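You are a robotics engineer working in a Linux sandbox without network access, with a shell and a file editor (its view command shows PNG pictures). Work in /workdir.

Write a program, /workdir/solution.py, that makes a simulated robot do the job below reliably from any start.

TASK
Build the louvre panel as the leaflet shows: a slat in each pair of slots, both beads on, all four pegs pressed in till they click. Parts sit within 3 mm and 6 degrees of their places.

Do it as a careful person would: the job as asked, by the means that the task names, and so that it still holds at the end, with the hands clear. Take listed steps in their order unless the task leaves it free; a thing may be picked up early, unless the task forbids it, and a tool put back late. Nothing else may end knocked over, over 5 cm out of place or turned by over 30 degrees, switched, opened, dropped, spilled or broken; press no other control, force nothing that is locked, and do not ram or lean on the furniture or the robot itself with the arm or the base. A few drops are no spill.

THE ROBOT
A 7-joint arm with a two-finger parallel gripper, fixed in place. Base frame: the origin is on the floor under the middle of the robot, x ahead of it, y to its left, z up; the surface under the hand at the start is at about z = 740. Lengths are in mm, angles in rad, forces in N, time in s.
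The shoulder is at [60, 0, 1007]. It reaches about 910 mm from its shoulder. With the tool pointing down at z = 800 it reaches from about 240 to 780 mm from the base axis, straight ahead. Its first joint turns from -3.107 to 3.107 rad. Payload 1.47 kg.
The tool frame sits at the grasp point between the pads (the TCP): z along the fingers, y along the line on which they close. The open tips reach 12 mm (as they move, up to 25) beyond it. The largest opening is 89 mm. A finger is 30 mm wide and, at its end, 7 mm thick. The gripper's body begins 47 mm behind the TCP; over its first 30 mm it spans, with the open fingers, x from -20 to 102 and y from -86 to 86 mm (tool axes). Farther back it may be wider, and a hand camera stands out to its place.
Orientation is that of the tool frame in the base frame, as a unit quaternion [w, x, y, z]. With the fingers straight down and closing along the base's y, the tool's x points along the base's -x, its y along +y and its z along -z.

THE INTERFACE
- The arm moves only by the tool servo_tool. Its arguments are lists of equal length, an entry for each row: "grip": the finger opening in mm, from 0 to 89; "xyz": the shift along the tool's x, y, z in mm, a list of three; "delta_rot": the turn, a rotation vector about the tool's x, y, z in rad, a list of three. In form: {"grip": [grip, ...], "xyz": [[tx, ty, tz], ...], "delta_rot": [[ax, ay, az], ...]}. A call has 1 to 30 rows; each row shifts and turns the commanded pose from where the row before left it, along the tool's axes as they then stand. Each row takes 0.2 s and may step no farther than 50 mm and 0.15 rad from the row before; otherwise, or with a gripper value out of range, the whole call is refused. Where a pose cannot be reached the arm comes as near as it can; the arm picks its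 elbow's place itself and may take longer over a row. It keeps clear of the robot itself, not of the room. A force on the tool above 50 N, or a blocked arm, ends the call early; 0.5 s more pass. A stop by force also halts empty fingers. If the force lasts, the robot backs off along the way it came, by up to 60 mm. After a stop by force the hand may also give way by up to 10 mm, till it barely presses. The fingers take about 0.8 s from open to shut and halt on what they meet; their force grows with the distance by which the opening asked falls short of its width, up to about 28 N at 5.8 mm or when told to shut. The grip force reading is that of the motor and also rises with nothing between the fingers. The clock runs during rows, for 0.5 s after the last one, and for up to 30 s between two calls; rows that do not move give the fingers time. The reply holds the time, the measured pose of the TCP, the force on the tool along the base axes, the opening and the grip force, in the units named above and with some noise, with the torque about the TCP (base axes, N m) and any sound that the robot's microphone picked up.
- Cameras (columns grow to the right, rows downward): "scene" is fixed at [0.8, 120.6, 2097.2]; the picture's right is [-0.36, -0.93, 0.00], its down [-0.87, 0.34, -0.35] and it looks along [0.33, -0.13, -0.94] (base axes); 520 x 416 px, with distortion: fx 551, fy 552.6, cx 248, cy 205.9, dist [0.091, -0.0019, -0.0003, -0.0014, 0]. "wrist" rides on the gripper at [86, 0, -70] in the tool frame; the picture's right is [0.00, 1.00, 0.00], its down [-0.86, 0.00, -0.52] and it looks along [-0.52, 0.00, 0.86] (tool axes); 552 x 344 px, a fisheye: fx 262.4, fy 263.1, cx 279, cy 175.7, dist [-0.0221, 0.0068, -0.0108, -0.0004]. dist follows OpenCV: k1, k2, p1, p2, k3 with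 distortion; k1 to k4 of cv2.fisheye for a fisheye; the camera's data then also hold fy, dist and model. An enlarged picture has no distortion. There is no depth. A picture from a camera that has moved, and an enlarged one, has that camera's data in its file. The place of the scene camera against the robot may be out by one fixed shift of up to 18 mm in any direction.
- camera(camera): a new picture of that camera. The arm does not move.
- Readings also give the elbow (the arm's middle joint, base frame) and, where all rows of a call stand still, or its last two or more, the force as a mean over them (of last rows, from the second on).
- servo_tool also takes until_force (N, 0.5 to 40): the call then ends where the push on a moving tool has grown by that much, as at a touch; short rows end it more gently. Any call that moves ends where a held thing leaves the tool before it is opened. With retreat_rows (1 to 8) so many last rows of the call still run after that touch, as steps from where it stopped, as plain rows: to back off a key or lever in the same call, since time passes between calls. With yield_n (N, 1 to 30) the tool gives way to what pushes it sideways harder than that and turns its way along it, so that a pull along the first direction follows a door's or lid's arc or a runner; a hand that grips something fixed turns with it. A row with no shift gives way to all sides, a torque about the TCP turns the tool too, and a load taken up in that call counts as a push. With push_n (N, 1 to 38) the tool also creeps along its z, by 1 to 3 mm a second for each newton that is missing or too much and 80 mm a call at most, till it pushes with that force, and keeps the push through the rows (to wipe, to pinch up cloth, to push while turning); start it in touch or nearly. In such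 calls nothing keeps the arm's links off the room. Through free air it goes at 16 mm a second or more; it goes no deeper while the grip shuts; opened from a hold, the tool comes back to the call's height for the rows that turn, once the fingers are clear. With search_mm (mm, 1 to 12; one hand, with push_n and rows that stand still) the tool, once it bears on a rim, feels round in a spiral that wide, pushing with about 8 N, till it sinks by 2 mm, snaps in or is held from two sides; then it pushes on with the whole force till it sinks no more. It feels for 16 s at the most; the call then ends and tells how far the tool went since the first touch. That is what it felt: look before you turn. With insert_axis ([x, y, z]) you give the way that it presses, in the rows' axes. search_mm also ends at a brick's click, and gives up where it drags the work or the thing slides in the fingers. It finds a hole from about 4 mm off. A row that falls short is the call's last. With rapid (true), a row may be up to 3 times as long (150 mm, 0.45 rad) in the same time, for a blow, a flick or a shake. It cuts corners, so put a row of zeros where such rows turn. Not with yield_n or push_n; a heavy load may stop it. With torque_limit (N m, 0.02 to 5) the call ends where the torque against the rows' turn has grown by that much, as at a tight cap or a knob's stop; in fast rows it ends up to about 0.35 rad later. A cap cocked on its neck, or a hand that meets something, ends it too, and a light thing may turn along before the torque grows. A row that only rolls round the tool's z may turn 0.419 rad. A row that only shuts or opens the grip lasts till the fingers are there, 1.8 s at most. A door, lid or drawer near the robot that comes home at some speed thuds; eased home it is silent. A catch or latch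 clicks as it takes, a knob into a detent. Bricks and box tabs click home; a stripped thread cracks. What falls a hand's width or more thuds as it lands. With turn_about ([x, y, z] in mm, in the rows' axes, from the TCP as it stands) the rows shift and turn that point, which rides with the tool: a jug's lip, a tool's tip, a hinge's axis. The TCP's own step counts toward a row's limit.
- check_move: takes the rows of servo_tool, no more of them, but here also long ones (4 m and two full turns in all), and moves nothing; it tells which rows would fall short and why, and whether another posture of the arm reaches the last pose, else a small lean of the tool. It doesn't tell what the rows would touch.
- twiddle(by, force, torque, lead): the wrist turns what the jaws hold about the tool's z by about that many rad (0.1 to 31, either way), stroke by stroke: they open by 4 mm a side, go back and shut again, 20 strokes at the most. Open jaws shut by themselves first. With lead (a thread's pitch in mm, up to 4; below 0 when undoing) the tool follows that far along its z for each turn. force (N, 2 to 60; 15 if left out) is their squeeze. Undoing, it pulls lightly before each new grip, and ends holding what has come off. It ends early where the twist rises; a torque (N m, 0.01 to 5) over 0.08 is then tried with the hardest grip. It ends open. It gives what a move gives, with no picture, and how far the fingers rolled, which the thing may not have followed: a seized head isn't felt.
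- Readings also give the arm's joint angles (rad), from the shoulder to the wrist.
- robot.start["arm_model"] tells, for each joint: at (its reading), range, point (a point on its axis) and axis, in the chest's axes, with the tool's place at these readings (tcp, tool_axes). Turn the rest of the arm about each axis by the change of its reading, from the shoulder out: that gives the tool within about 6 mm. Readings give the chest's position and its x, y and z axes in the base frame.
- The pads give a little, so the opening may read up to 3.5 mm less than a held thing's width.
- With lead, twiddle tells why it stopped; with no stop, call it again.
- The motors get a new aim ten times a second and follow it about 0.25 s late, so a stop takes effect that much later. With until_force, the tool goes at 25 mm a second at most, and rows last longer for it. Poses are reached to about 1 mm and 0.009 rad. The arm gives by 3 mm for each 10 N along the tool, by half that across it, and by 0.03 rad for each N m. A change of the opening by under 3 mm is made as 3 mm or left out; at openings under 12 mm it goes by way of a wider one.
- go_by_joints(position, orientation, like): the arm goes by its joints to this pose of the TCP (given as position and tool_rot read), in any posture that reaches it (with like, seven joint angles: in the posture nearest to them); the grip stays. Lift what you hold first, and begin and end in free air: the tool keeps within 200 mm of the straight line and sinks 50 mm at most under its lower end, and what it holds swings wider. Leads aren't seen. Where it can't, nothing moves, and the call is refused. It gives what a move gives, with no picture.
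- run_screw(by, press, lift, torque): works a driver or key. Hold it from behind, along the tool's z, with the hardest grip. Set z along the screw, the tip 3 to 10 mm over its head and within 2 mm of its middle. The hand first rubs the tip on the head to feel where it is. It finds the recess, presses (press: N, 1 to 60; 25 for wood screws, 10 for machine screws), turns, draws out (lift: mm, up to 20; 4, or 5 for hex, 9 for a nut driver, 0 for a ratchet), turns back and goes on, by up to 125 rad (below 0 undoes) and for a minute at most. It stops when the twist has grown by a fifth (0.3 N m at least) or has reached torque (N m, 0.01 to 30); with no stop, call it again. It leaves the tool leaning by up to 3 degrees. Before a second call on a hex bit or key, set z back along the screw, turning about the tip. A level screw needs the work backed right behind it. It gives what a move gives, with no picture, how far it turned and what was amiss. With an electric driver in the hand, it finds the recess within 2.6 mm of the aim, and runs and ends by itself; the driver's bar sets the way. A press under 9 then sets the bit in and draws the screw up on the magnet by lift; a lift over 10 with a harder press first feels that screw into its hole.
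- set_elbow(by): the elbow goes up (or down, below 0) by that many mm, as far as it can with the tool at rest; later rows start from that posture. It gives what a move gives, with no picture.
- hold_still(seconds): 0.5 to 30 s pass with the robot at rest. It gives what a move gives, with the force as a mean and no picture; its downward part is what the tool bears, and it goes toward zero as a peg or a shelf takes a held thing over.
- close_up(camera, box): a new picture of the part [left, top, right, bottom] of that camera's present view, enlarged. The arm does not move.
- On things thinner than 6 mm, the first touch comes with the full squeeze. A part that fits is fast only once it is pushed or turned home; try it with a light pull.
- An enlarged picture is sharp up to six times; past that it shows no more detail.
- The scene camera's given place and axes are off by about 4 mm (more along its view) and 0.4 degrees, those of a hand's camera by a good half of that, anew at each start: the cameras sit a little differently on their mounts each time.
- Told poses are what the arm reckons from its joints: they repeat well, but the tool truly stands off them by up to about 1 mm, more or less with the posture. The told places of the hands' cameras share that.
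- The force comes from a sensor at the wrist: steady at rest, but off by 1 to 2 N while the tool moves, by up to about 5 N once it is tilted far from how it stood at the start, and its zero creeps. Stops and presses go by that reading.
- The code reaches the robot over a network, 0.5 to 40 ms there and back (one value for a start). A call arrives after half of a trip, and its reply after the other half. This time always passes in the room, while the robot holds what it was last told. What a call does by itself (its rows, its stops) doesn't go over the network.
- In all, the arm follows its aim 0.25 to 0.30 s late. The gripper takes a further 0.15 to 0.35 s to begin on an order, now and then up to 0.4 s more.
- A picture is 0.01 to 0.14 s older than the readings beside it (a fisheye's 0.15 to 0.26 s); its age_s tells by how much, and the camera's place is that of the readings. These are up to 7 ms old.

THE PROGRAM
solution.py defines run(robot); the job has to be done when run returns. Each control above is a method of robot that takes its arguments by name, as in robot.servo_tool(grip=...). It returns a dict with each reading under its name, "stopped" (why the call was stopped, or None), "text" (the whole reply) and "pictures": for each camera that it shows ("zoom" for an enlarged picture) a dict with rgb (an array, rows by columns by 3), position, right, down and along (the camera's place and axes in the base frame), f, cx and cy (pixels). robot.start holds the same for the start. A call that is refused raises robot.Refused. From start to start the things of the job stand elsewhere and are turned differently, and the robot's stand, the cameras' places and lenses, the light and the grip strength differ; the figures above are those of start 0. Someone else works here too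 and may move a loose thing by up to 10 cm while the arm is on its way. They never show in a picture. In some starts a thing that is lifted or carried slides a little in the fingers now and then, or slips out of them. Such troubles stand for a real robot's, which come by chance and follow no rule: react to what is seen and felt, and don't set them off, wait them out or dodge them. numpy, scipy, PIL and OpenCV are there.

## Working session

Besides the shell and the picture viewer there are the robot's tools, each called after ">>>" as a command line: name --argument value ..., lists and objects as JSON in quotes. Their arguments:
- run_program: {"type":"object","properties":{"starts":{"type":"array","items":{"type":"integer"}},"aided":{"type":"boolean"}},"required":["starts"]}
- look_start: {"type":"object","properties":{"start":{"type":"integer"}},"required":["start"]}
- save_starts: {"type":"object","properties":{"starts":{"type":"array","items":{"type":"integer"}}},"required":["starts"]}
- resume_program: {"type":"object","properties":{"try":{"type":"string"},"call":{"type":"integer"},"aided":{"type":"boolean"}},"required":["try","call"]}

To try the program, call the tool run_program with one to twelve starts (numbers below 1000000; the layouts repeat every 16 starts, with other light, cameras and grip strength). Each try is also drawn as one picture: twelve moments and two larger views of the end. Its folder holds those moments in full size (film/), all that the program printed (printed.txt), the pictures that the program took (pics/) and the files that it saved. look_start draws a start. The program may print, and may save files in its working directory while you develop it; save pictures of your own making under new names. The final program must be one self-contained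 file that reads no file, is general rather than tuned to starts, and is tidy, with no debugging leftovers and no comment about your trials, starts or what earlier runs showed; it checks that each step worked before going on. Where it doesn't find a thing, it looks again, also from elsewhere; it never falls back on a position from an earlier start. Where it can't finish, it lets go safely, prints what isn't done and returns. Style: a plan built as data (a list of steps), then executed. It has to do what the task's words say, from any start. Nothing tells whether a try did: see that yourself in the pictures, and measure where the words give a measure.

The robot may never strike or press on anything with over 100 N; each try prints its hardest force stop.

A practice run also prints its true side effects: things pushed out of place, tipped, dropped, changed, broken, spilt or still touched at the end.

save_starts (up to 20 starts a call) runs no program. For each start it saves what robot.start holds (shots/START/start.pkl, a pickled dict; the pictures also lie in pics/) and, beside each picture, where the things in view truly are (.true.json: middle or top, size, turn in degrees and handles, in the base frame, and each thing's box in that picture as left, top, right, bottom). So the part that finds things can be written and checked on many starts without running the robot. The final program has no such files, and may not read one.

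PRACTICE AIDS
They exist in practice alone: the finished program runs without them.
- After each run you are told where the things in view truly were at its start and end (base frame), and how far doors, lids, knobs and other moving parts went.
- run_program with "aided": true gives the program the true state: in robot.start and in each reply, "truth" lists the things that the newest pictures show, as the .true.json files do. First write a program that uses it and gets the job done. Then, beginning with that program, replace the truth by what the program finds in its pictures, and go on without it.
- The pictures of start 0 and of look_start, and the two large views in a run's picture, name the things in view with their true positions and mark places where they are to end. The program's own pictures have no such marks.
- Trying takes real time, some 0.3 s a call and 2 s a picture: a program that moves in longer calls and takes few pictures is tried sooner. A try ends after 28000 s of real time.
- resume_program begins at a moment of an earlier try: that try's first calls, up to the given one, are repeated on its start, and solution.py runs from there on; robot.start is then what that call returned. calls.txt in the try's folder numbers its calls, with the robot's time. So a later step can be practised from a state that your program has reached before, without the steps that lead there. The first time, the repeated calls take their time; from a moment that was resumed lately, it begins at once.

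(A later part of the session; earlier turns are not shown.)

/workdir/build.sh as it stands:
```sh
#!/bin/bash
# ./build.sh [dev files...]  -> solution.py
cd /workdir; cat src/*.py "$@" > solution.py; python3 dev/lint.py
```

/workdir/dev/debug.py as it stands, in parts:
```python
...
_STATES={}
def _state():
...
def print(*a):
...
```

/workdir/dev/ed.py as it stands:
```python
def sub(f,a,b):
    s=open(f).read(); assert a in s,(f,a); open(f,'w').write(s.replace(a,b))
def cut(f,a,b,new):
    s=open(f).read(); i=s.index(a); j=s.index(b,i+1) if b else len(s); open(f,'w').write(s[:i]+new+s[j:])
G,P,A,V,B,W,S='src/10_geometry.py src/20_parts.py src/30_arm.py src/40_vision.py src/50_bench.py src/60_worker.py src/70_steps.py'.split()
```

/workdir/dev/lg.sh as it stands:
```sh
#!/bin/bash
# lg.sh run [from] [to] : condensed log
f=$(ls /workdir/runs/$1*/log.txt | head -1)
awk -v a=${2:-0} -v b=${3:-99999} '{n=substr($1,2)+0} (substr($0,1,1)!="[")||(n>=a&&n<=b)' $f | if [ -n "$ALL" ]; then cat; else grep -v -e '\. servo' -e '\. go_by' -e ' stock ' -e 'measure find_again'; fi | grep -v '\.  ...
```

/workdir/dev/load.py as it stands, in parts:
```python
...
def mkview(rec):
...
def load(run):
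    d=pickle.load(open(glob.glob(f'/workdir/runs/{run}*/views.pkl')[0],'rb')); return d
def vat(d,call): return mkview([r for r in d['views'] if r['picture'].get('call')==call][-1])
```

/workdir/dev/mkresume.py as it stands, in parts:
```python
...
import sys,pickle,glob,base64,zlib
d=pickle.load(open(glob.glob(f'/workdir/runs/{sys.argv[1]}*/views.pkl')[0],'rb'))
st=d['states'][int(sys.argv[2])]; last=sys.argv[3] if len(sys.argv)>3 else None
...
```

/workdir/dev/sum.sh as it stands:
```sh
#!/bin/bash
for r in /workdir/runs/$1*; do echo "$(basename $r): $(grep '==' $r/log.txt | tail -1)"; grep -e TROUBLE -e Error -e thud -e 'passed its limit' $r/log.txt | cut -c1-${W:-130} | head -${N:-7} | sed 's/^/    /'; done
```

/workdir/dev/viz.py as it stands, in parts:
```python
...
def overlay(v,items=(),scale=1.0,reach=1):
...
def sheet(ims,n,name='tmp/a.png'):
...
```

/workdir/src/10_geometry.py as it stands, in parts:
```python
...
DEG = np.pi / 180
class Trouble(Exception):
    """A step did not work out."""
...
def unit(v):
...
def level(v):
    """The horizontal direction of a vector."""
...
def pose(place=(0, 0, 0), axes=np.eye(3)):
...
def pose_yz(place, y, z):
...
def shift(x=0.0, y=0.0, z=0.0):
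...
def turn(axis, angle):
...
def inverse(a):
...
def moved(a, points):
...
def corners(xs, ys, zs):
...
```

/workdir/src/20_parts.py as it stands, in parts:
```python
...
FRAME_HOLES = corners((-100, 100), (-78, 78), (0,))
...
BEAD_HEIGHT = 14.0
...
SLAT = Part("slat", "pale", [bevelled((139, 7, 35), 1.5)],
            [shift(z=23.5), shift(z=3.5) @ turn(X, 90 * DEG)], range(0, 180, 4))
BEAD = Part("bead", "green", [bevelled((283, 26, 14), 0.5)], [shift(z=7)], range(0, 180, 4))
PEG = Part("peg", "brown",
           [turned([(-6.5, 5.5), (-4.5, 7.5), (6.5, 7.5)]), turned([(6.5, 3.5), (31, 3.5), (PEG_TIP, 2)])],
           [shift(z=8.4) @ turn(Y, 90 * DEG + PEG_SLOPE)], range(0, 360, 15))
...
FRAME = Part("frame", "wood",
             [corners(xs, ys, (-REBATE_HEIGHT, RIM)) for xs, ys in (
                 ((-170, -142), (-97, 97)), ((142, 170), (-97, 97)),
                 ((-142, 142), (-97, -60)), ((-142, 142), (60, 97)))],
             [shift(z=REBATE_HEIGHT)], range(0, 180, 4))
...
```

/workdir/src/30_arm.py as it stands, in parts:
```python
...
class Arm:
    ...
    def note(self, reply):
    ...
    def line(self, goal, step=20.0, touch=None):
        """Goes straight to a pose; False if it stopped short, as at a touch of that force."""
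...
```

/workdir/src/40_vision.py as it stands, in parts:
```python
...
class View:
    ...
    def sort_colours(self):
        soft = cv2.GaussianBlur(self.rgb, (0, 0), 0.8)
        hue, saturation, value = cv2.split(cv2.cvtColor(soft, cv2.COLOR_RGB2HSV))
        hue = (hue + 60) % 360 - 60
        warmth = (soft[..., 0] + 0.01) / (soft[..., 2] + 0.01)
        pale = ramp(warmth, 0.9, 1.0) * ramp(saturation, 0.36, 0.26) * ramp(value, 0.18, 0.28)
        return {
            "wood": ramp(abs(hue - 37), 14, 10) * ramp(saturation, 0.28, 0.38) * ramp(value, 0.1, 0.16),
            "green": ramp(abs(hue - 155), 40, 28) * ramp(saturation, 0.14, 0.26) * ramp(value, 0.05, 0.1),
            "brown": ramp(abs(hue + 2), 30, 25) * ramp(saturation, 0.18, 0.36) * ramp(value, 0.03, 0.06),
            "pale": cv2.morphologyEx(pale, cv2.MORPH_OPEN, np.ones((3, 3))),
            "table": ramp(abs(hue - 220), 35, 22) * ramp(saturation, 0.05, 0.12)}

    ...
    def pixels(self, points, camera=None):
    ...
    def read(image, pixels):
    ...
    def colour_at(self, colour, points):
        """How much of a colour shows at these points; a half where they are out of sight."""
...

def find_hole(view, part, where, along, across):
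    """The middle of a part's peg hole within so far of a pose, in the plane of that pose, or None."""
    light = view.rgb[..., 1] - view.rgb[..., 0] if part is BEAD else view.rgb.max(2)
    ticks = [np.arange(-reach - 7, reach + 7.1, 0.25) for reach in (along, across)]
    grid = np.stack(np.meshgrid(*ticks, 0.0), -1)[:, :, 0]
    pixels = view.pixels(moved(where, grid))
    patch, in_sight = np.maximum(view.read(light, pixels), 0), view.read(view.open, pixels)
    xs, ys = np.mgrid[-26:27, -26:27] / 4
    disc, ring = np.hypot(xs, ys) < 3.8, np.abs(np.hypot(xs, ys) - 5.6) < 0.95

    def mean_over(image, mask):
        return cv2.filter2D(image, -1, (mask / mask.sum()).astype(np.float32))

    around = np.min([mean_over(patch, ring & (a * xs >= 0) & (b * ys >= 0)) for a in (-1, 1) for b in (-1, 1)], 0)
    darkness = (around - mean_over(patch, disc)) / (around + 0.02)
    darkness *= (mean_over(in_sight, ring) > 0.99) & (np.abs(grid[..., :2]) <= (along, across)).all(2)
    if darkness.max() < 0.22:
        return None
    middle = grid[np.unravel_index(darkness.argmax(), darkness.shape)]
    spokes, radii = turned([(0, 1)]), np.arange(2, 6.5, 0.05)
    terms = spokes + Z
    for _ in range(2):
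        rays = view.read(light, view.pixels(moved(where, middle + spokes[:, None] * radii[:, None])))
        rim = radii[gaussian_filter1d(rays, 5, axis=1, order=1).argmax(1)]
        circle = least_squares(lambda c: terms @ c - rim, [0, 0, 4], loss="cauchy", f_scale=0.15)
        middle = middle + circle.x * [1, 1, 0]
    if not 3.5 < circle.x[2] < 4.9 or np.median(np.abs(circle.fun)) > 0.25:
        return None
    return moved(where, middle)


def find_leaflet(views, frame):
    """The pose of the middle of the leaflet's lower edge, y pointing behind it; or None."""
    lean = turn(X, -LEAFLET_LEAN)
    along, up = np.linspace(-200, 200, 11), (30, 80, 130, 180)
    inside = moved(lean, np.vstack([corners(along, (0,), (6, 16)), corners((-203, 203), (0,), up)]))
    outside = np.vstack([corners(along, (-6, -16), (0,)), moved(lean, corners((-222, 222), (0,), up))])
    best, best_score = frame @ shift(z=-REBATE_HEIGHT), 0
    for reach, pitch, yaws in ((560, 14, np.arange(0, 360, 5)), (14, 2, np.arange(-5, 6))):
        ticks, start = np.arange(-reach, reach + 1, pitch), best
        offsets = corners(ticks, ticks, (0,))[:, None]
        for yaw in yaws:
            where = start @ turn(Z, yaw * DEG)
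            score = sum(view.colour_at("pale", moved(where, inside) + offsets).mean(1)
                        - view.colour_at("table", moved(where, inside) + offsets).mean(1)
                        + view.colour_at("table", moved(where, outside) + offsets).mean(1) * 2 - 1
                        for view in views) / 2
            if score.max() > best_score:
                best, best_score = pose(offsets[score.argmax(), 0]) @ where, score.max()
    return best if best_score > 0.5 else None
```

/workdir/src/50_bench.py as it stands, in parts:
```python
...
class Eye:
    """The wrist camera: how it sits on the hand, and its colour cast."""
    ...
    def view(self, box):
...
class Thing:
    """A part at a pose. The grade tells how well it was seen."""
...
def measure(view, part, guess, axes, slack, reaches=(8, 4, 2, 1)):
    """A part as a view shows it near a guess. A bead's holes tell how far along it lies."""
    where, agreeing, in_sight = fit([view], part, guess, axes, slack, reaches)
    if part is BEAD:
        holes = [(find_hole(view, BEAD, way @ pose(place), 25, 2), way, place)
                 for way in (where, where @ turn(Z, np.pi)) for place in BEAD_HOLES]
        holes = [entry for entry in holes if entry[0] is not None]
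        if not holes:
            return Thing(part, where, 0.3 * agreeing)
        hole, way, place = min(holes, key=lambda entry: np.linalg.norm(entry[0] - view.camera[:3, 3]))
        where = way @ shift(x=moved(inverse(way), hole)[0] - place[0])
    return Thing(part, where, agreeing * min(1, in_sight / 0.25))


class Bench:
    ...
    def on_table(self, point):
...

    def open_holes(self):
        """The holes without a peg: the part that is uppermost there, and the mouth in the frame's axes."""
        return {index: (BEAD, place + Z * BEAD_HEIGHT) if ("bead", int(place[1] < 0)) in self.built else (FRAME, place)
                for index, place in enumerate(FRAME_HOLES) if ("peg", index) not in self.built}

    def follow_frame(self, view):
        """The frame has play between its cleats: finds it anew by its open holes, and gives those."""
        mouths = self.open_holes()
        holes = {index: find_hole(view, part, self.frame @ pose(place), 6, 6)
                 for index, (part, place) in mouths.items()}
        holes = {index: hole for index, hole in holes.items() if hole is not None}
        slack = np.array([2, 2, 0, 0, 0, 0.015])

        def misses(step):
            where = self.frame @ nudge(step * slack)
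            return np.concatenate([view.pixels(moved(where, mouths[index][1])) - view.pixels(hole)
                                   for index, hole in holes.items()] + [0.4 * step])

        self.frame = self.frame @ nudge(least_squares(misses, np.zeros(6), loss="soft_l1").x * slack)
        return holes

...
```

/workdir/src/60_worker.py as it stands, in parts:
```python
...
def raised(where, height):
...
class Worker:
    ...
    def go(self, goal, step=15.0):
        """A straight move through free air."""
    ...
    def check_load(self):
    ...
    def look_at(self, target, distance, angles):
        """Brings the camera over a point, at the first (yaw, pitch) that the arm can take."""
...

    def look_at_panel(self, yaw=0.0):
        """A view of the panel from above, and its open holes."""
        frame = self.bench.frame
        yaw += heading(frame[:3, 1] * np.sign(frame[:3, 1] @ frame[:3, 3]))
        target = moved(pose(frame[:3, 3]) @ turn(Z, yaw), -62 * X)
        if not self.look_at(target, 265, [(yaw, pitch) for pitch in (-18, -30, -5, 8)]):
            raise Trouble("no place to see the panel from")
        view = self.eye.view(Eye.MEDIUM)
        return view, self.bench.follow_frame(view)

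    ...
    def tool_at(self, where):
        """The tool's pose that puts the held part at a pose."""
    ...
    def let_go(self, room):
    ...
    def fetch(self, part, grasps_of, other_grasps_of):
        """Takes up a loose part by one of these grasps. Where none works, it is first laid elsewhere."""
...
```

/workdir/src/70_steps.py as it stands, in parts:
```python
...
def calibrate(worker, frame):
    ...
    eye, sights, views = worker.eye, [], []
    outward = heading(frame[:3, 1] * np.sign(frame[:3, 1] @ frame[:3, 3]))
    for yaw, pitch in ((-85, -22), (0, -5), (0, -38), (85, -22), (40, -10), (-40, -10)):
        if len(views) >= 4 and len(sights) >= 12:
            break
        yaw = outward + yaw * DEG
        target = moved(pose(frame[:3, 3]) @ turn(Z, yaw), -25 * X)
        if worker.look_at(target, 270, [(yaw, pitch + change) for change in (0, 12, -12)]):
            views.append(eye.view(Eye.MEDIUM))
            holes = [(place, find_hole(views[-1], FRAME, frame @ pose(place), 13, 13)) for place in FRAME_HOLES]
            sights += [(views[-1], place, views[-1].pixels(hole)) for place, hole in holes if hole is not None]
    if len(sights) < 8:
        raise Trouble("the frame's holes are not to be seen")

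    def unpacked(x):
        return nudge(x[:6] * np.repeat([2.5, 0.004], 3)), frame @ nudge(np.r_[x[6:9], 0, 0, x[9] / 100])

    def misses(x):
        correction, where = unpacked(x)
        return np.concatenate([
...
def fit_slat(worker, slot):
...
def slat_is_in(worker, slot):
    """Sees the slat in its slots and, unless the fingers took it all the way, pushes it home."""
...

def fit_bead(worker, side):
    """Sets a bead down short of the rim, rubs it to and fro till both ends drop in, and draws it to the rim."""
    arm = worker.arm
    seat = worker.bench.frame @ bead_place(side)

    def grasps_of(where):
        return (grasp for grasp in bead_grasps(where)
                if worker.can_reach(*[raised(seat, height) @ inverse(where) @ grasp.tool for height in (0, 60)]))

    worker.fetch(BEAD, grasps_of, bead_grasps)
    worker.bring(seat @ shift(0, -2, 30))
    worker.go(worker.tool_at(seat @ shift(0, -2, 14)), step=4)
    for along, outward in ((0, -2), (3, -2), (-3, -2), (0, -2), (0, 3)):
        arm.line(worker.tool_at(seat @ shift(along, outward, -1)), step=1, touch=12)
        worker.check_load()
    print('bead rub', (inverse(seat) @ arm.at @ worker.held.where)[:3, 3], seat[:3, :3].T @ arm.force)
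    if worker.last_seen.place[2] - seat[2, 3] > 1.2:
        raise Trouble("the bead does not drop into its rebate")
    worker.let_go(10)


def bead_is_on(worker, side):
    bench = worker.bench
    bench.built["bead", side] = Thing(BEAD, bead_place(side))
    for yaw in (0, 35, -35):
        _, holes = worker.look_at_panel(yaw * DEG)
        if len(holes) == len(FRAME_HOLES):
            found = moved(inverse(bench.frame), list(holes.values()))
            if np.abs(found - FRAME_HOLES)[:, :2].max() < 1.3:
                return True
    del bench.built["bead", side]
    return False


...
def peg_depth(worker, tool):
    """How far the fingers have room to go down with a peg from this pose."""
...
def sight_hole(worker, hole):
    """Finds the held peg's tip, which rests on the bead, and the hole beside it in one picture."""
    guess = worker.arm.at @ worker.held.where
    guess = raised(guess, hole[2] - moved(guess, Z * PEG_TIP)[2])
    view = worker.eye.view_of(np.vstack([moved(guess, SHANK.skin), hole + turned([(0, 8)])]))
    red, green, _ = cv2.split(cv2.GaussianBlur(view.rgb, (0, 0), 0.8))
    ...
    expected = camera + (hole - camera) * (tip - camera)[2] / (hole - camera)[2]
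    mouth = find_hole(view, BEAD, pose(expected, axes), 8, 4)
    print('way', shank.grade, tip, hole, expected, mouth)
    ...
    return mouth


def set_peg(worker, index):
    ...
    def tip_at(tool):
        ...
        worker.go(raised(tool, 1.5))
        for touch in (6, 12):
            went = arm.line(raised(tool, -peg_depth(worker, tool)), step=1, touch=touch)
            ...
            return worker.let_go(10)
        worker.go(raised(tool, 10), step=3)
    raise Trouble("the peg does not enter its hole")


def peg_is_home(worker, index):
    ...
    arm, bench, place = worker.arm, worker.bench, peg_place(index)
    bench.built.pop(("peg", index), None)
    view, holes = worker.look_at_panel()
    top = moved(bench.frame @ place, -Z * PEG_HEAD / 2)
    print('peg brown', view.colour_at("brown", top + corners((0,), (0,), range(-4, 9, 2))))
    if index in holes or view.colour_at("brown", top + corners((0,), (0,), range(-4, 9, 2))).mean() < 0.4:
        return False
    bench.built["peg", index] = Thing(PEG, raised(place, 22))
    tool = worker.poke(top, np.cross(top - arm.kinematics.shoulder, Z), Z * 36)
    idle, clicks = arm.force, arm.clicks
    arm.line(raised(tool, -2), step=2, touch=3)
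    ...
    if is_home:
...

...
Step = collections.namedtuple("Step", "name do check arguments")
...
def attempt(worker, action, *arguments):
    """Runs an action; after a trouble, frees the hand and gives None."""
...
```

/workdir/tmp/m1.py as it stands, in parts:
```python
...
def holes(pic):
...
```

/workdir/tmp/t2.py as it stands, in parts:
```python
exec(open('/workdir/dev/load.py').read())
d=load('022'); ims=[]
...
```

```bash
cd /workdir; sed -i 's/| cut -c1/| grep -v "check failed" | cut -c1/' dev/sum.sh; N=8 dev/sum.sh 023; grep -h '\] way' runs/023*/log.txt | awk '{print $3, $NF}' | cut -c1-4,16- | tr '\n' ';'
```

```text
023_start1: [413] == fit peg 1
    [333] TROUBLE the peg's tip and its hole cannot be made out
    [367] TROUBLE the peg's tip and its hole cannot be made out
    [401] TROUBLE the peg's tip and its hole cannot be made out
    [435] TROUBLE the peg's tip and its hole cannot be made out
023_start10: [438] == fit peg 1
    [351] TROUBLE the peg's tip and its hole cannot be made out
    [388] TROUBLE the peg's tip and its hole cannot be made out
    [425] TROUBLE the peg's tip and its hole cannot be made out
    [462] TROUBLE the peg's tip and its hole cannot be made out
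023_start12: [415] == fit peg 1
    [335] TROUBLE the peg's tip and its hole cannot be made out
    [369] TROUBLE the peg's tip and its hole cannot be made out
    [403] TROUBLE the peg's tip and its hole cannot be made out
    [437] TROUBLE the peg's tip and its hole cannot be made out
023_start2: [678] == fit peg 4
    [298] TROUBLE the bead does not drop into its rebate
    [441] TROUBLE the peg's tip and its hole cannot be made out
    [600] TROUBLE the peg's tip and its hole cannot be made out
    [634] TROUBLE the peg's tip and its hole cannot be made out
    [668] TROUBLE the peg's tip and its hole cannot be made out
    [671] TROUBLE in recovery the peg left the fingers
    [701] TROUBLE the peg's tip and its hole cannot be made out
023_start4: [527] == fit peg 2
    [340] TROUBLE the peg's tip and its hole cannot be made out
    [446] TROUBLE the peg's tip and its hole cannot be made out
    [480] TROUBLE the peg's tip and its hole cannot be made out
    [514] TROUBLE the peg's tip and its hole cannot be made out
    [549] TROUBLE the peg's tip and its hole cannot be made out
023_start5: [641] == fit peg 3
    [587] TROUBLE no peg is to be had
    [638] TROUBLE no peg is to be had
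    [686] TROUBLE no peg is to be had
023_start6: [429] == fit peg 1
    [345] TROUBLE the peg's tip and its hole cannot be made out
    [381] TROUBLE the peg's tip and its hole cannot be made out
    [417] TROUBLE the peg's tip and its hole cannot be made out
    [453] TROUBLE the peg's tip and its hole cannot be made out
023_start7: [384] == fit slat 7
    [100] TROUBLE the slat left the fingers
    [288] TROUBLE no slat is to be had
    [336] TROUBLE no slat is to be had
    [381] TROUBLE no slat is to be had
    [423] TROUBLE no slat is to be had
1.0 ;1.0 ;1.0 ;1.0 ;1.0 ;1.0 ;1.0 ;1.0 ;1.0 ;1.0 ;1.0 ;1.0 ;0.96;0.96;1.0 ;1.0 ;1.0 ;1.0 ;1.0 ;1.0 ;1.0 ;1.0 ;1.0 ;1.0 ;1.0 ;1.0 ;1.0 ;1.0 ;1.0 ;1.0 ;1.0 ;0.96;0.88846 None;0.96616 None;
```

```bash
cd /workdir && cat > tmp/t.py <<'EOF'
exec(open('/workdir/dev/load.py').read())
import re
ims=[]; data=[]
for run in sorted(glob.glob('runs/023*')):
    log=open(run+'/log.txt').read(); d=load(run[5:]); n=0
    for c,tip,hole,ex,m in re.findall(r'\[(\d+)\] way \S+ \[(.*?)\] \[(.*?)\] \[(.*?)\] (.*)',log):
        v=vat(d,int(c)); ex=np.array(ex.split(),float); w=pose_yz(ex,level(v.tool[:3,1]),Z); data.append((run,v.rec,w))
        n+=1
        if n>2: continue
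        im=overlay(v,scale=.45); cv2.putText(im,run[9:]+' '+c+' '+m[:4],(3,14),0,.45,(0,255,255))
        p=v.pixels(ex)*.45; cv2.circle(im,(int(p[0]),int(p[1])),2,(0,0,255),-1); ims.append(im)
pickle.dump(data,open('tmp/holes.pkl','wb'))
sheet(ims,5)
EOF
python3 tmp/t.py; sed -i 's/runs\/{run}\*\/views.pkl.)\[0\]/runs\/{run}*\/views.pkl'"'"')[0]/' dev/load.py; python3 - <<'EOF'
s=open('/workdir/dev/load.py').read()
s=s.replace("open(glob.glob(f'/workdir/runs/{run}*/views.pkl')[0]","open(sorted(glob.glob(f'/workdir/runs/{run}*/views.pkl'))[0]")
open('/workdir/dev/load.py','w').write(s)
s=open('/workdir/dev/mkresume.py').read()
s=s.replace("open(glob.glob(f'/workdir/runs/{sys.argv[1]}*/views.pkl')[0]","open(sorted(glob.glob(f'/workdir/runs/{sys.argv[1]}*/views.pkl'))[0]")
open('/workdir/dev/mkresume.py','w').write(s)
s=open('/workdir/dev/lg.sh').read()
s=s.replace("f=$(ls /workdir","f=$(LC_ALL=C ls /workdir")
open('/workdir/dev/lg.sh','w').write(s)
EOF
python3 tmp/t.py
```

```text
(no output)
```

View /workdir/tmp/a.png

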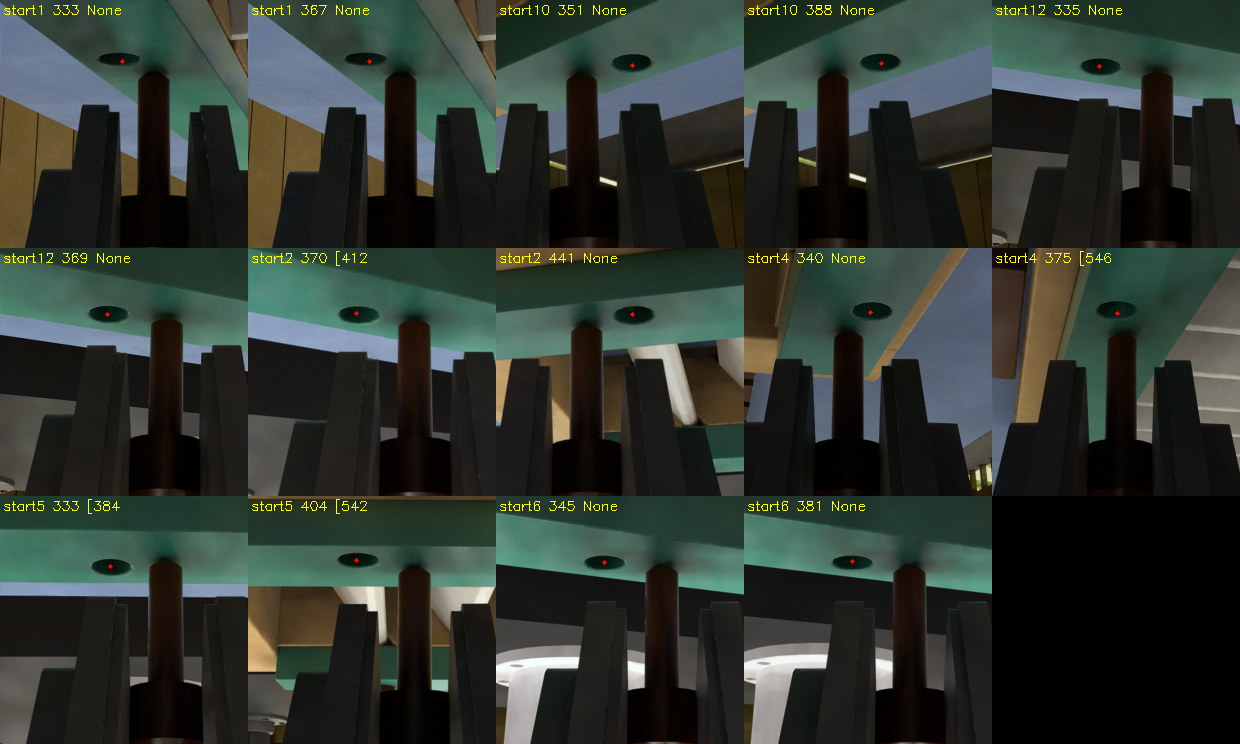

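```bash
cd /workdir && python3 - <<'EOF'
exec(open('dev/ed.py').read())
sub(V,'''def find_hole(view, part, where, along, across):
    """The middle of a part's peg hole within so far of a pose, in the plane of that pose, or None."""
    light = view.rgb[..., 1] - view.rgb[..., 0] if part is BEAD else view.rgb.max(2)
''','''def find_hole(view, lacking, where, along, across):
    """The middle of a peg hole, which lacks brightness or greenness, near a pose and in its plane; or None."""
    light = view.colours[lacking]
''')
sub(V,'''        return {
            "wood"''','''        return {
            "brightness": self.rgb.max(2),
            "greenness": self.rgb[..., 1] - self.rgb[..., 0],
            "wood"''')
sub(B,'find_hole(view, BEAD, way','find_hole(view, "greenness", way')
cut(B,'    def open_holes(','        holes = {index: hole for index, hole in holes.items()','''    def follow_frame(self, view):
        """The frame has play between its cleats: finds it anew by its open holes, and gives those."""
        mouths = {index: place + Z * BEAD_HEIGHT * (("bead", int(place[1] < 0)) in self.built)
                  for index, place in enumerate(FRAME_HOLES) if ("peg", index) not in self.built}
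        holes = {index: find_hole(view, "greenness" if place[2] else "brightness", self.frame @ pose(place), 6, 6)
                 for index, place in mouths.items()}
''')
sub(B,'mouths[index][1]','mouths[index]')
sub(S,'find_hole(view, BEAD, pose(expected','find_hole(view, "brightness", pose(expected')
sub(S,'''            holes = [(place, find_hole(views[-1], FRAME, frame @ pose(place), 13, 13)) for place in FRAME_HOLES]
            sights += [(views[-1], place, views[-1].pixels(hole)) for place, hole in holes if hole is not None]
''','''            holes = [(place, find_hole(view, "brightness", frame @ pose(place), 13, 13)) for place in FRAME_HOLES]
            sights += [(view, place, view.pixels(hole)) for place, hole in holes if hole is not None]
            views.append(view)
''')
sub(S,'            views.append(eye.view(Eye.MEDIUM))\n','            view = eye.view(Eye.MEDIUM)\n')
EOF
./build.sh dev/debug.py
cat > tmp/t.py <<'EOF'
exec(open('/workdir/dev/load.py').read())
import inspect
src=open('src/40_vision.py').read(); i=src.index('def find_hole'); j=src.index('def find_leaflet')
exec(src[i:j].replace('    if darkness.max() < 0.22:','    print("dark %.2f"%darkness.max(),end=" ")\n    if darkness.max() < 0.22:').replace('    if not 3.5 <','    print("r %.2f res %.2f"%(circle.x[2],np.median(np.abs(circle.fun))),end=" ")\n    if not 3.5 <'))
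for run,rec,w in pickle.load(open('tmp/holes.pkl','rb')):
    v=mkview(rec); m=find_hole(v,'brightness',w,8,4); print(run[9:],v.call,None if m is None else moved(inverse(w),m)[:2], 'el %.0f'%(np.arcsin(unit(v.camera[:3,3]-w[:3,3])[2])/DEG))
EOF
python3 tmp/t.py; grep -h -e 'peg in' runs/023*/log.txt
```

```text
dark 0.63 r 4.31 res 0.09 start1 333 [-1.37 -0.76] el 17
dark 0.63 r 4.29 res 0.09 start1 367 [-1.47 -0.71] el 17
dark 0.64 r 4.33 res 0.08 start1 401 [-1.52 -0.94] el 17
dark 0.63 r 4.28 res 0.09 start1 435 [-1.39 -0.89] el 17
dark 0.68 r 4.36 res 0.06 start10 351 [-1.05 -0.27] el 26
dark 0.67 r 4.37 res 0.05 start10 388 [-0.56 -0.31] el 26
dark 0.67 r 4.35 res 0.06 start10 425 [-1.04 -0.19] el 26
dark 0.67 r 4.40 res 0.04 start10 462 [-1.   -0.16] el 26
dark 0.66 r 4.27 res 0.06 start12 335 [0.21 0.16] el 25
dark 0.66 r 4.29 res 0.06 start12 369 [0.07 0.08] el 24
dark 0.66 r 4.30 res 0.06 start12 403 [-0.02  0.43] el 25
dark 0.66 r 4.31 res 0.05 start12 437 [ 0.81 -0.05] el 25
dark 0.64 r 4.30 res 0.05 start2 370 [0.52 0.42] el 25
dark 0.71 r 4.38 res 0.07 start2 441 [0.49 0.25] el 26
dark 0.75 r 4.33 res 0.05 start2 477 [0.25 0.04] el 26
dark 0.71 r 4.29 res 0.05 start2 528 [ 0.94 -0.03] el 24
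dark 0.51 r 4.21 res 0.10 start2 600 [0.42 0.24] el 27
dark 0.51 r 4.24 res 0.09 start2 634 [1.13 0.47] el 27
dark 0.52 r 4.27 res 0.08 start2 668 [0.66 0.07] el 27
dark 0.52 r 4.25 res 0.06 start2 701 [1.04 0.52] el 27
dark 0.57 r 4.38 res 0.11 start4 340 [-0.81  0.38] el 26
dark 0.50 r 4.31 res 0.11 start4 375 [-1.65 -0.22] el 27
dark 0.51 r 4.19 res 0.07 start4 446 [-1.62  0.22] el 21
dark 0.50 r 4.26 res 0.08 start4 480 [-1.33  0.39] el 20
dark 0.52 r 4.30 res 0.06 start4 514 [-1.49  0.13] el 20
dark 0.53 r 4.26 res 0.09 start4 549 [-1.97  0.41] el 20
dark 0.71 r 4.28 res 0.06 start5 333 [0.51 0.23] el 24
dark 0.73 r 4.31 res 0.06 start5 404 [-0.06  0.18] el 20
dark 0.74 r 4.31 res 0.06 start5 459 [ 0.97 -0.32] el 20
dark 0.71 r 4.32 res 0.05 start5 530 [ 0.19 -0.64] el 23
dark 0.69 r 4.23 res 0.05 start6 345 [0.13 0.  ] el 21
dark 0.69 r 4.25 res 0.05 start6 381 [ 0.51 -0.14] el 21
dark 0.68 r 4.23 res 0.05 start6 417 [0.09 0.1 ] el 20
dark 0.70 r 4.22 res 0.05 start6 453 [ 0.13 -0.2 ] el 20
[375] peg in 13 [ 0.55 0.19 -11.41] [-2.5 0.1 1.9]
[482] peg in 17 [ 0.04 -0.04 -12.33] [-1.3 1.2 -4. ]
[533] peg in 12 [ 0.73 0.43 -1.98] [-1.5 0.8 -1.1]
[534] peg in 12 [ 1.15 0.03 -10.7 ] [-2.5 1. 2.7]
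[380] peg in 12 [ -0.14 0.05 -10.5 ] [-0.6 -0.4 3.4]
[338] peg in 13 [ 0.27 -0.56 -11.41] [-0.4 0. 3. ]
[409] peg in 17 [ 0.47 -0.39 -10.31] [ 0.6 -0.6 1.1]
[464] peg in 17 [ 0.23 -0.36 -13.03] [ 0.8 -0.1 -3.8]
[535] peg in 13 [ 0.22 -0.21 -10.25] [ 0.6 -0.5 0.1]
```

```bash
cd /workdir && ALL=1 N=22 dev/lg.sh 023_start2 284 299; echo; ALL=1 N=8 dev/lg.sh 023_start2 668 673; echo; N=40 dev/lg.sh 023_start5 336 560 | grep -v -e measure -e ' way ' -e stray; echo; ALL=1 N=10 dev/lg.sh 023_start7 97 104
```

```text
[284] . servo t 425.4 [481.0, -239.0, 769.9] F [-0.2, 0.9, 0.0] w 35.9 touch  
[286] measure find_again bead grade 0.99 [0.15 0.06 0. ] [ 0. 0. -0.] true-fit [ 0.6 -0.3 0.4] tilt 0
[287] . servo t 428.0 [481.2, -239.1, 770.1] F [-0.4, 0.6, 0.4] w 26.0   
[288] . servo t 430.4 [481.6, -239.6, 820.4] F [-0.2, 0.9, -0.8] w 26.0   
[289] . servo t 431.4 [481.0, -239.5, 840.4] F [-0.2, 0.7, -0.8] w 26.0   
[290] . go_by t 433.1 [412.0, 92.0, 834.8] F [0.2, 0.6, -0.8] w 26.0   
[292] measure check_hold bead grade 0.97 [-0.08 0.25 -0.16] [ 0.01 0.07 -0.09] true-fit [ 0.8 -0.6 -0.2] tilt 0
[293] . servo t 435.8 [412.5, 91.4, 819.3] F [-0.3, 0.8, -0.6] w 26.0   
[294] . servo t 439.4 [412.8, 91.7, 807.9] F [-3.0, 1.0, 7.7] w 26.0 touch  
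[295] . servo t 440.6 [413.6, 92.4, 807.9] F [-2.7, -4.5, 10.0] w 26.0 touch  
[296] . servo t 442.4 [413.3, 90.6, 807.6] F [-0.7, 5.1, 6.1] w 26.0 touch  
[297] . servo t 443.6 [413.3, 90.7, 807.5] F [-0.9, -1.7, 7.0] w 26.0 touch  
[298] . servo t 445.4 [410.2, 91.8, 807.4] F [1.2, -0.1, 5.9] w 26.0 touch  
[298] bead rub [0.03 0.1 2.4 ] [ 0.03 -1.2 5.9 ]
[298] TROUBLE the bead does not drop into its rebate
[299] . servo t 446.9 [407.1, 92.1, 813.3] F [-0.4, 0.3, -0.4] w 26.0   

[668] measure sight_hole peg grade 1.00 [0. 0.01 0.58] [-0. -0. 0.] true-fit [ -0.2 0.2 -12.7] tilt 0
[668] way 1.0 [541.81 -60.18 789.21] [546.45 -48.79 788.63] [546.61 -47.67 789.21] None
[668] TROUBLE the peg's tip and its hole cannot be made out
[669] . servo t 1030.3 [545.6, -40.9, 838.4] F [-1.6, -0.5, -0.9] w 14.8   
[670] . servo t 1032.1 [545.0, -41.8, 882.2] F [-1.3, -0.8, -0.7] w 14.8   
[670] REFUSED go_by_joints it found no way there; nothing moved
[671] . servo t 1035.1 [497.5, -199.1, 863.6] F [-0.7, -1.3, 0.1] w 0.0  stopped in row 12: the held thing left the tool 
[671] TROUBLE in recovery the peg left the fingers

[338] peg in 13 [ 0.27 -0.56 -11.41] [-0.4 0. 3. ]
[345] follow [0.37 0.09] -0.03 [(1, [0.0, -0.1]), (2, [-0.2, -0.6]), (3, [0.1, 0.4])]
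[345] peg brown [0.92 0.83 0.99 1. 1. 1. 1. ]
[348] peg top 13.830821374330526
[357] press [ 0.35 0.31 -0.77] [-0.5 -0.5 9.8] 1
[359] == fit peg 2
[363] follow [-0.15 -0.29] 0.00 [(1, [0.1, -0.1]), (2, [-0.2, -0.6]), (3, [0.0, 0.4])]
[409] peg in 17 [ 0.47 -0.39 -10.31] [ 0.6 -0.6 1.1]
[416] follow [0.08 0.33] -0.02 [(1, [-0.0, -0.0]), (2, [0.0, -0.9]), (3, [0.0, 0.3])]
[416] peg brown [0.72 0.64 0.65 0.92 1. 1. 1. ]
[416] TROUBLE check failed
[416] == fit peg 2
[419] follow [ 0.06 -0. ] 0.00 [(1, [0.0, -0.0]), (2, [-0.0, -0.8]), (3, [-0.0, 0.3])]
[464] peg in 17 [ 0.23 -0.36 -13.03] [ 0.8 -0.1 -3.8]
[471] follow [-0.56 -0.24] 0.12 [(2, [0.1, -0.8]), (3, [-0.0, 0.3])]
[471] peg brown [0.46 0.83 1. 1. 1. 1. 1. ]
[474] peg top 13.830821374330526
[484] press [-0.64 0.04 -1.57] [-0.8 -0.2 10.7] 2
[486] == fit peg 3
[490] follow [ 0.15 -0.26] 0.06 [(2, [0.1, -0.7]), (3, [-0.0, 0.2])]
[535] peg in 13 [ 0.22 -0.21 -10.25] [ 0.6 -0.5 0.1]
[542] follow [ 0.08 -0.14] 0.04 [(2, [0.1, -0.7]), (3, [-0.0, 0.2])]
[542] peg brown [0.89 0.85 0.73 0.96 1. 1. 1. ]
[542] TROUBLE check failed
[542] == fit peg 3
[545] follow [0.04 0.08] -0.01 [(2, [0.1, -0.7]), (3, [-0.0, 0.3])]

[97] . servo t 145.7 [499.4, 176.6, 794.5] F [0.6, -0.3, 0.2] w 7.1   
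[98] . servo t 148.1 [499.2, 176.1, 845.0] F [0.5, -0.1, -0.3] w 7.1   
[99] . servo t 149.2 [499.1, 176.2, 865.3] F [0.6, -0.2, -0.5] w 6.8   
[100] . go_by t 151.1 [491.0, -25.9, 851.3] F [-0.6, -7.0, -0.4] w 0.0  the held thing left the tool 
[100] TROUBLE the slat left the fingers
[101] . servo t 153.3 [491.4, -24.4, 851.3] F [0.3, -0.1, 0.0] w 88.7   
[102] . go_by t 154.8 [470.7, -14.7, 1008.7] F [0.5, -0.1, -0.1] w 88.7   
[104] stock 104 0.8s ['slat [492 112 763] 0.87', 'slat [495 144 763] 0.82', 'slat? [513 77 743] 0.57', 'slat? [499 161 743] 0.36', 'slat? [509 81 763] 0.32', 'slat? [511 67 763] 0.31']
```

```bash
cd /workdir && python3 - <<'EOF'
exec(open('/workdir/dev/load.py').read())
ims=[]
for run,cs in (('023_start5',(416,471,542)),('023_start7',(104,)),('023_start2',(292,))):
    d=load(run)
    for c in cs:
        v=vat(d,c); im=overlay(v,scale=.75); cv2.putText(im,run[4:]+' %d'%c,(3,14),0,.5,(0,255,255)); ims.append(im)
        print(run,c,[(x['name'][-4:],x['centre'],x['yaw'],x['tilt']) for x in v.truth if ('peg' in x['name'] and '5' in run[-1]) or (run[-1]=='7' and x['centre'][2]<755 and 'slat' in x['name']) or (run[-1]=='2' and ('slat' in x['name'] or 'frame' in x['name']))])
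d=load('023_start7'); ims.append(overlay(mkview([r for r in d['views'] if 245<r['picture']['call']][0]),scale=.75))
sheet(ims,3)
EOF
ALL=1 N=14 dev/lg.sh 023_start5 404 413;  ALL=1 N=14 dev/lg.sh 023_start5 533 539
```

```text
023_start5 416 [(' peg', [544.0, -6.0, 800.0], 14.0, 12), (' peg', [291.0, -95.0, 746.0], -180.0, 81), (' peg', [385.0, -5.0, 782.0], -15.0, 0), (' peg', [629.0, -166.0, 746.0], 87.0, 81)]
023_start5 471 []
023_start5 542 []
023_start7 104 [('slat', [513.0, 78.0, 748.0], -95.0, 71)]
023_start2 292 [('slat', [473.0, -12.0, 759.0], -96.0, 36), ('slat', [477.0, 23.0, 759.0], -96.0, 36), ('slat', [481.0, 59.0, 759.0], -96.0, 36), ('slat', [485.0, 95.0, 759.0], -96.0, 36), ('slat', [489.0, 131.0, 759.0], -96.0, 36), ('slat', [493.0, 166.0, 759.0], -96.0, 36), ('slat', [469.0, -48.0, 759.0], -96.0, 36), ('rame', [481.0, 59.0, 759.0], -96.0, 0)]
[404] measure sight_hole peg grade 1.00 [0. 0.21 0.51] [ 0. 0. -0.] true-fit [ -0.2 -0.1 -13. ] tilt 1
[404] way 1.0 [536.97 -20.2 789.48] [540.62 -7.97 788.97] [541.99 -8.09 789.48] [542.16 -8.2 789.48]
[405] . servo t 601.6 [555.5, -20.3, 838.8] F [0.5, -0.1, -0.5] w 14.4   
[406] . servo t 603.2 [560.5, -7.5, 839.4] F [0.4, -0.3, -0.5] w 14.4   
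[407] . servo t 604.4 [560.3, -8.3, 832.6] F [0.3, 0.0, -0.5] w 14.4   
[407] stray [-0.83 -0.29 2.39]
[408] . servo t 605.1 [561.3, -8.5, 831.1] F [0.6, -0.3, -0.5] w 14.4   
[409] . servo t 609.0 [561.6, -8.4, 819.9] F [0.6, -0.6, 1.1] w 14.4 touch stopped in row 17: TOUCHED 
[409] peg in 17 [ 0.47 -0.39 -10.31] [ 0.6 -0.6 1.1]
[410] . servo t 610.2 [561.4, -8.3, 819.5] F [0.5, -0.2, -0.4] w 24.4   
[411] . servo t 611.5 [561.6, -8.2, 825.0] F [0.5, -0.2, -0.5] w 24.4   
[412] . servo t 613.3 [561.2, -7.9, 869.6] F [0.6, -0.4, -0.4] w 24.4   
[413] . servo t 614.9 [561.1, -8.0, 869.4] F [0.5, -0.3, -0.5] w 88.8   
[533] . servo t 788.4 [400.3, -204.2, 834.5] F [0.7, -0.2, -0.7] w 14.4   
[533] stray [0.67 0.19 2.33]
[534] . servo t 789.1 [399.3, -203.8, 833.3] F [0.7, -0.3, -0.6] w 14.4   
[535] . servo t 793.1 [400.1, -204.6, 821.8] F [0.6, -0.5, 0.1] w 14.4 touch stopped in row 15: TOUCHED 
[535] peg in 13 [ 0.22 -0.21 -10.25] [ 0.6 -0.5 0.1]
[536] . servo t 794.3 [399.9, -204.5, 821.7] F [0.7, -0.5, -0.6] w 24.4   
[537] . servo t 795.6 [399.9, -204.6, 827.3] F [0.5, -0.2, -0.6] w 24.4   
[538] . servo t 797.4 [399.4, -204.4, 872.0] F [0.8, -0.7, -0.7] w 24.4   
[539] . servo t 799.0 [399.5, -204.3, 872.2] F [0.8, -0.7, -0.8] w 88.8   
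```

View /workdir/tmp/a.png

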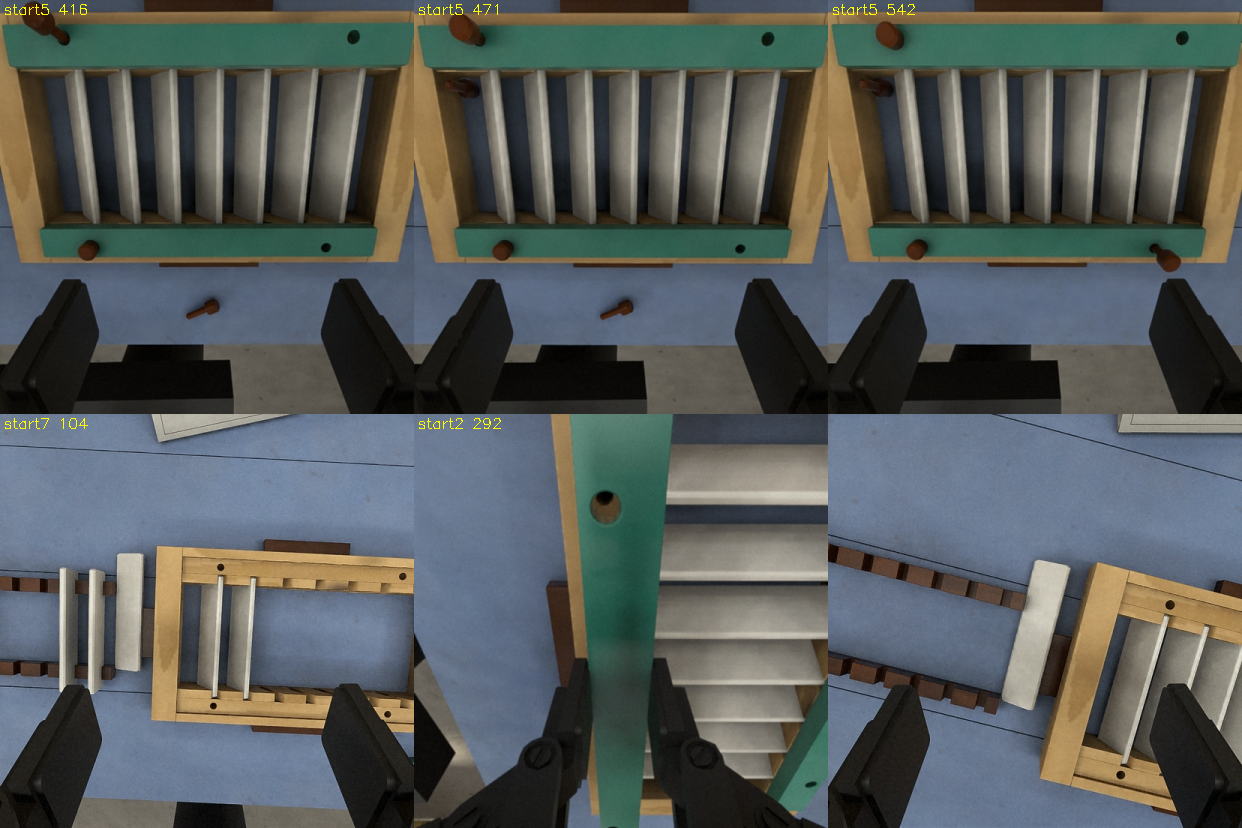

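```bash
cd /workdir && python3 - <<'EOF'
exec(open('dev/ed.py').read())
cut(S,'        for touch in (6, 12):','        worker.go(raised(tool, 10), step=3)','''        arm.line(raised(tool, -4), step=1, touch=6)
        print('peg first', tip_at(arm.at) - mouth, arm.force)
        if (mouth - tip_at(arm.at))[2] > 0.9:
            arm.line(raised(tool, -peg_depth(worker, tool)), step=1.5, touch=14)
        worker.check_load()
        print('peg in', peg_depth(worker, tool), tip_at(arm.at) - mouth, arm.force)
        if (mouth - tip_at(arm.at))[2] > 5:
            return worker.let_go(26)
''')
sub(S,'''    bench.built.pop(("peg", index), None)
    view, holes = worker.look_at_panel()
''','''    bench.built["peg", index] = Thing(PEG, raised(place, 22))
    view, _ = worker.look_at_panel()
''')
sub(S,'''    if index in holes or view.colour_at("brown", top + corners((0,), (0,), range(-4, 9, 2))).mean() < 0.4:
        return False
    bench.built["peg", index] = Thing(PEG, raised(place, 22))
''','''    if view.colour_at("brown", top + corners((0,), (0,), range(-4, 9, 2))).mean() < 0.3:
        del bench.built["peg", index]
        return False
''')
cut(S,'def fit_bead(','    arm = worker.arm','''def fit_bead(worker, side):
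    """Sets one end of a bead in the rebate, slides it to the corner, lowers the other and draws both to the rim."""
''')
cut(S,'    worker.go(worker.tool_at(seat @ shift(0, -2, 14)), step=4)','def bead_is_on','''    for end in (1, -1):
        tilt = turn(Y, end * 3 * DEG)
        worker.go(worker.tool_at(seat @ shift(-5 * end, -3, 20) @ tilt), step=4)
        for stop in (shift(-5 * end, -3, 6.5) @ tilt, shift(2.5 * end, -3, 6.5) @ tilt,
                     shift(2 * end, -3, -1), shift(0, 3, -1)):
            arm.line(worker.tool_at(seat @ stop), step=1.5, touch=12)
            worker.check_load()
            print('bead at', (inverse(seat) @ arm.at @ worker.held.where)[:3, 3], seat[:3, :3].T @ arm.force)
        if worker.last_seen.place[2] - seat[2, 3] < 1:
            return worker.let_go(10)
        worker.go(raised(arm.aim, 12), step=3)
    raise Trouble("the bead does not drop into its rebate")


''')
sub(W,'''    def look_at_panel(''','''    def views_around(self, point):
        """Views of a point from three sides."""
        views, bearing = [], self.bearing(point)
        for side in (1, 0, -1):
            angles = [(bearing + side * yaw * DEG, pitch)
                      for yaw, pitch in ((100, -20), (70, -22), (-60, 15), (-35, 25), (-20, 35))]
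            if self.look_at(point, 290, angles):
                views.append(self.eye.view(Eye.MEDIUM))
        return views

    def look_at_panel(''')
EOF
cat > dev/drops.py <<'EOF'

def _drops(worker):
    arm,bench=worker.arm,worker.bench
    rng=np.random.default_rng(int(abs(bench.frame[1,3])*1000))
    n=int(rng.integers(1,4))
    for k in range(n): fit_slat(worker,k); slat_is_in(worker,k)
    def drop(goal):
        worker.go(raised(arm.aim,20))
        here=(arm.aim@worker.held.where)[:3,3]; d=(goal-here)*[1,1,0]; f=rng.uniform(0.05,1); N=max(1,int(np.linalg.norm(d)*f/30))
        row=(arm.aim[:3,:3].T@d*f/N).tolist(); part=worker.held.part
        arm.note(arm.robot.servo_tool(grip=[0]*max(0,N-3)+[60]*min(3,N),xyz=[row]*N,delta_rot=[[0,0,0]]*N)); arm.aim=arm.at; arm.opening=60; worker.held=None
        p=bench.on_table(here+d*f)+Z*20
        worker.go(raised(arm.aim,40))
        vs=worker.views_around(p); print('DROP',part.name,p,[v.call for v in vs]); _STATES[vs[0].call]=dict(_state(),step='drop',part=part.name,point=p,calls=[v.call for v in vs])
    def one(worker,part,grasps,goal):
        worker.fetch(part,grasps,lambda w:[]); drop(goal)
    for k in range(4): attempt(worker,one,SLAT,slat_grasps,moved(bench.frame,[rng.uniform(-60,130),20,0]))
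    for k in range(2): attempt(worker,one,BEAD,bead_grasps,moved(bench.frame,[0,73*(-1)**k,0]))
    for k in range(2): attempt(worker,one,PEG,peg_shifting_grasps,moved(bench.frame,[100,78*(-1)**k,0]))
PLAN=PLAN[:1]+[Step('drops',_drops,lambda w:True,())]
EOF
./build.sh dev/debug.py dev/drops.py
```

```text
unused def views_around
```

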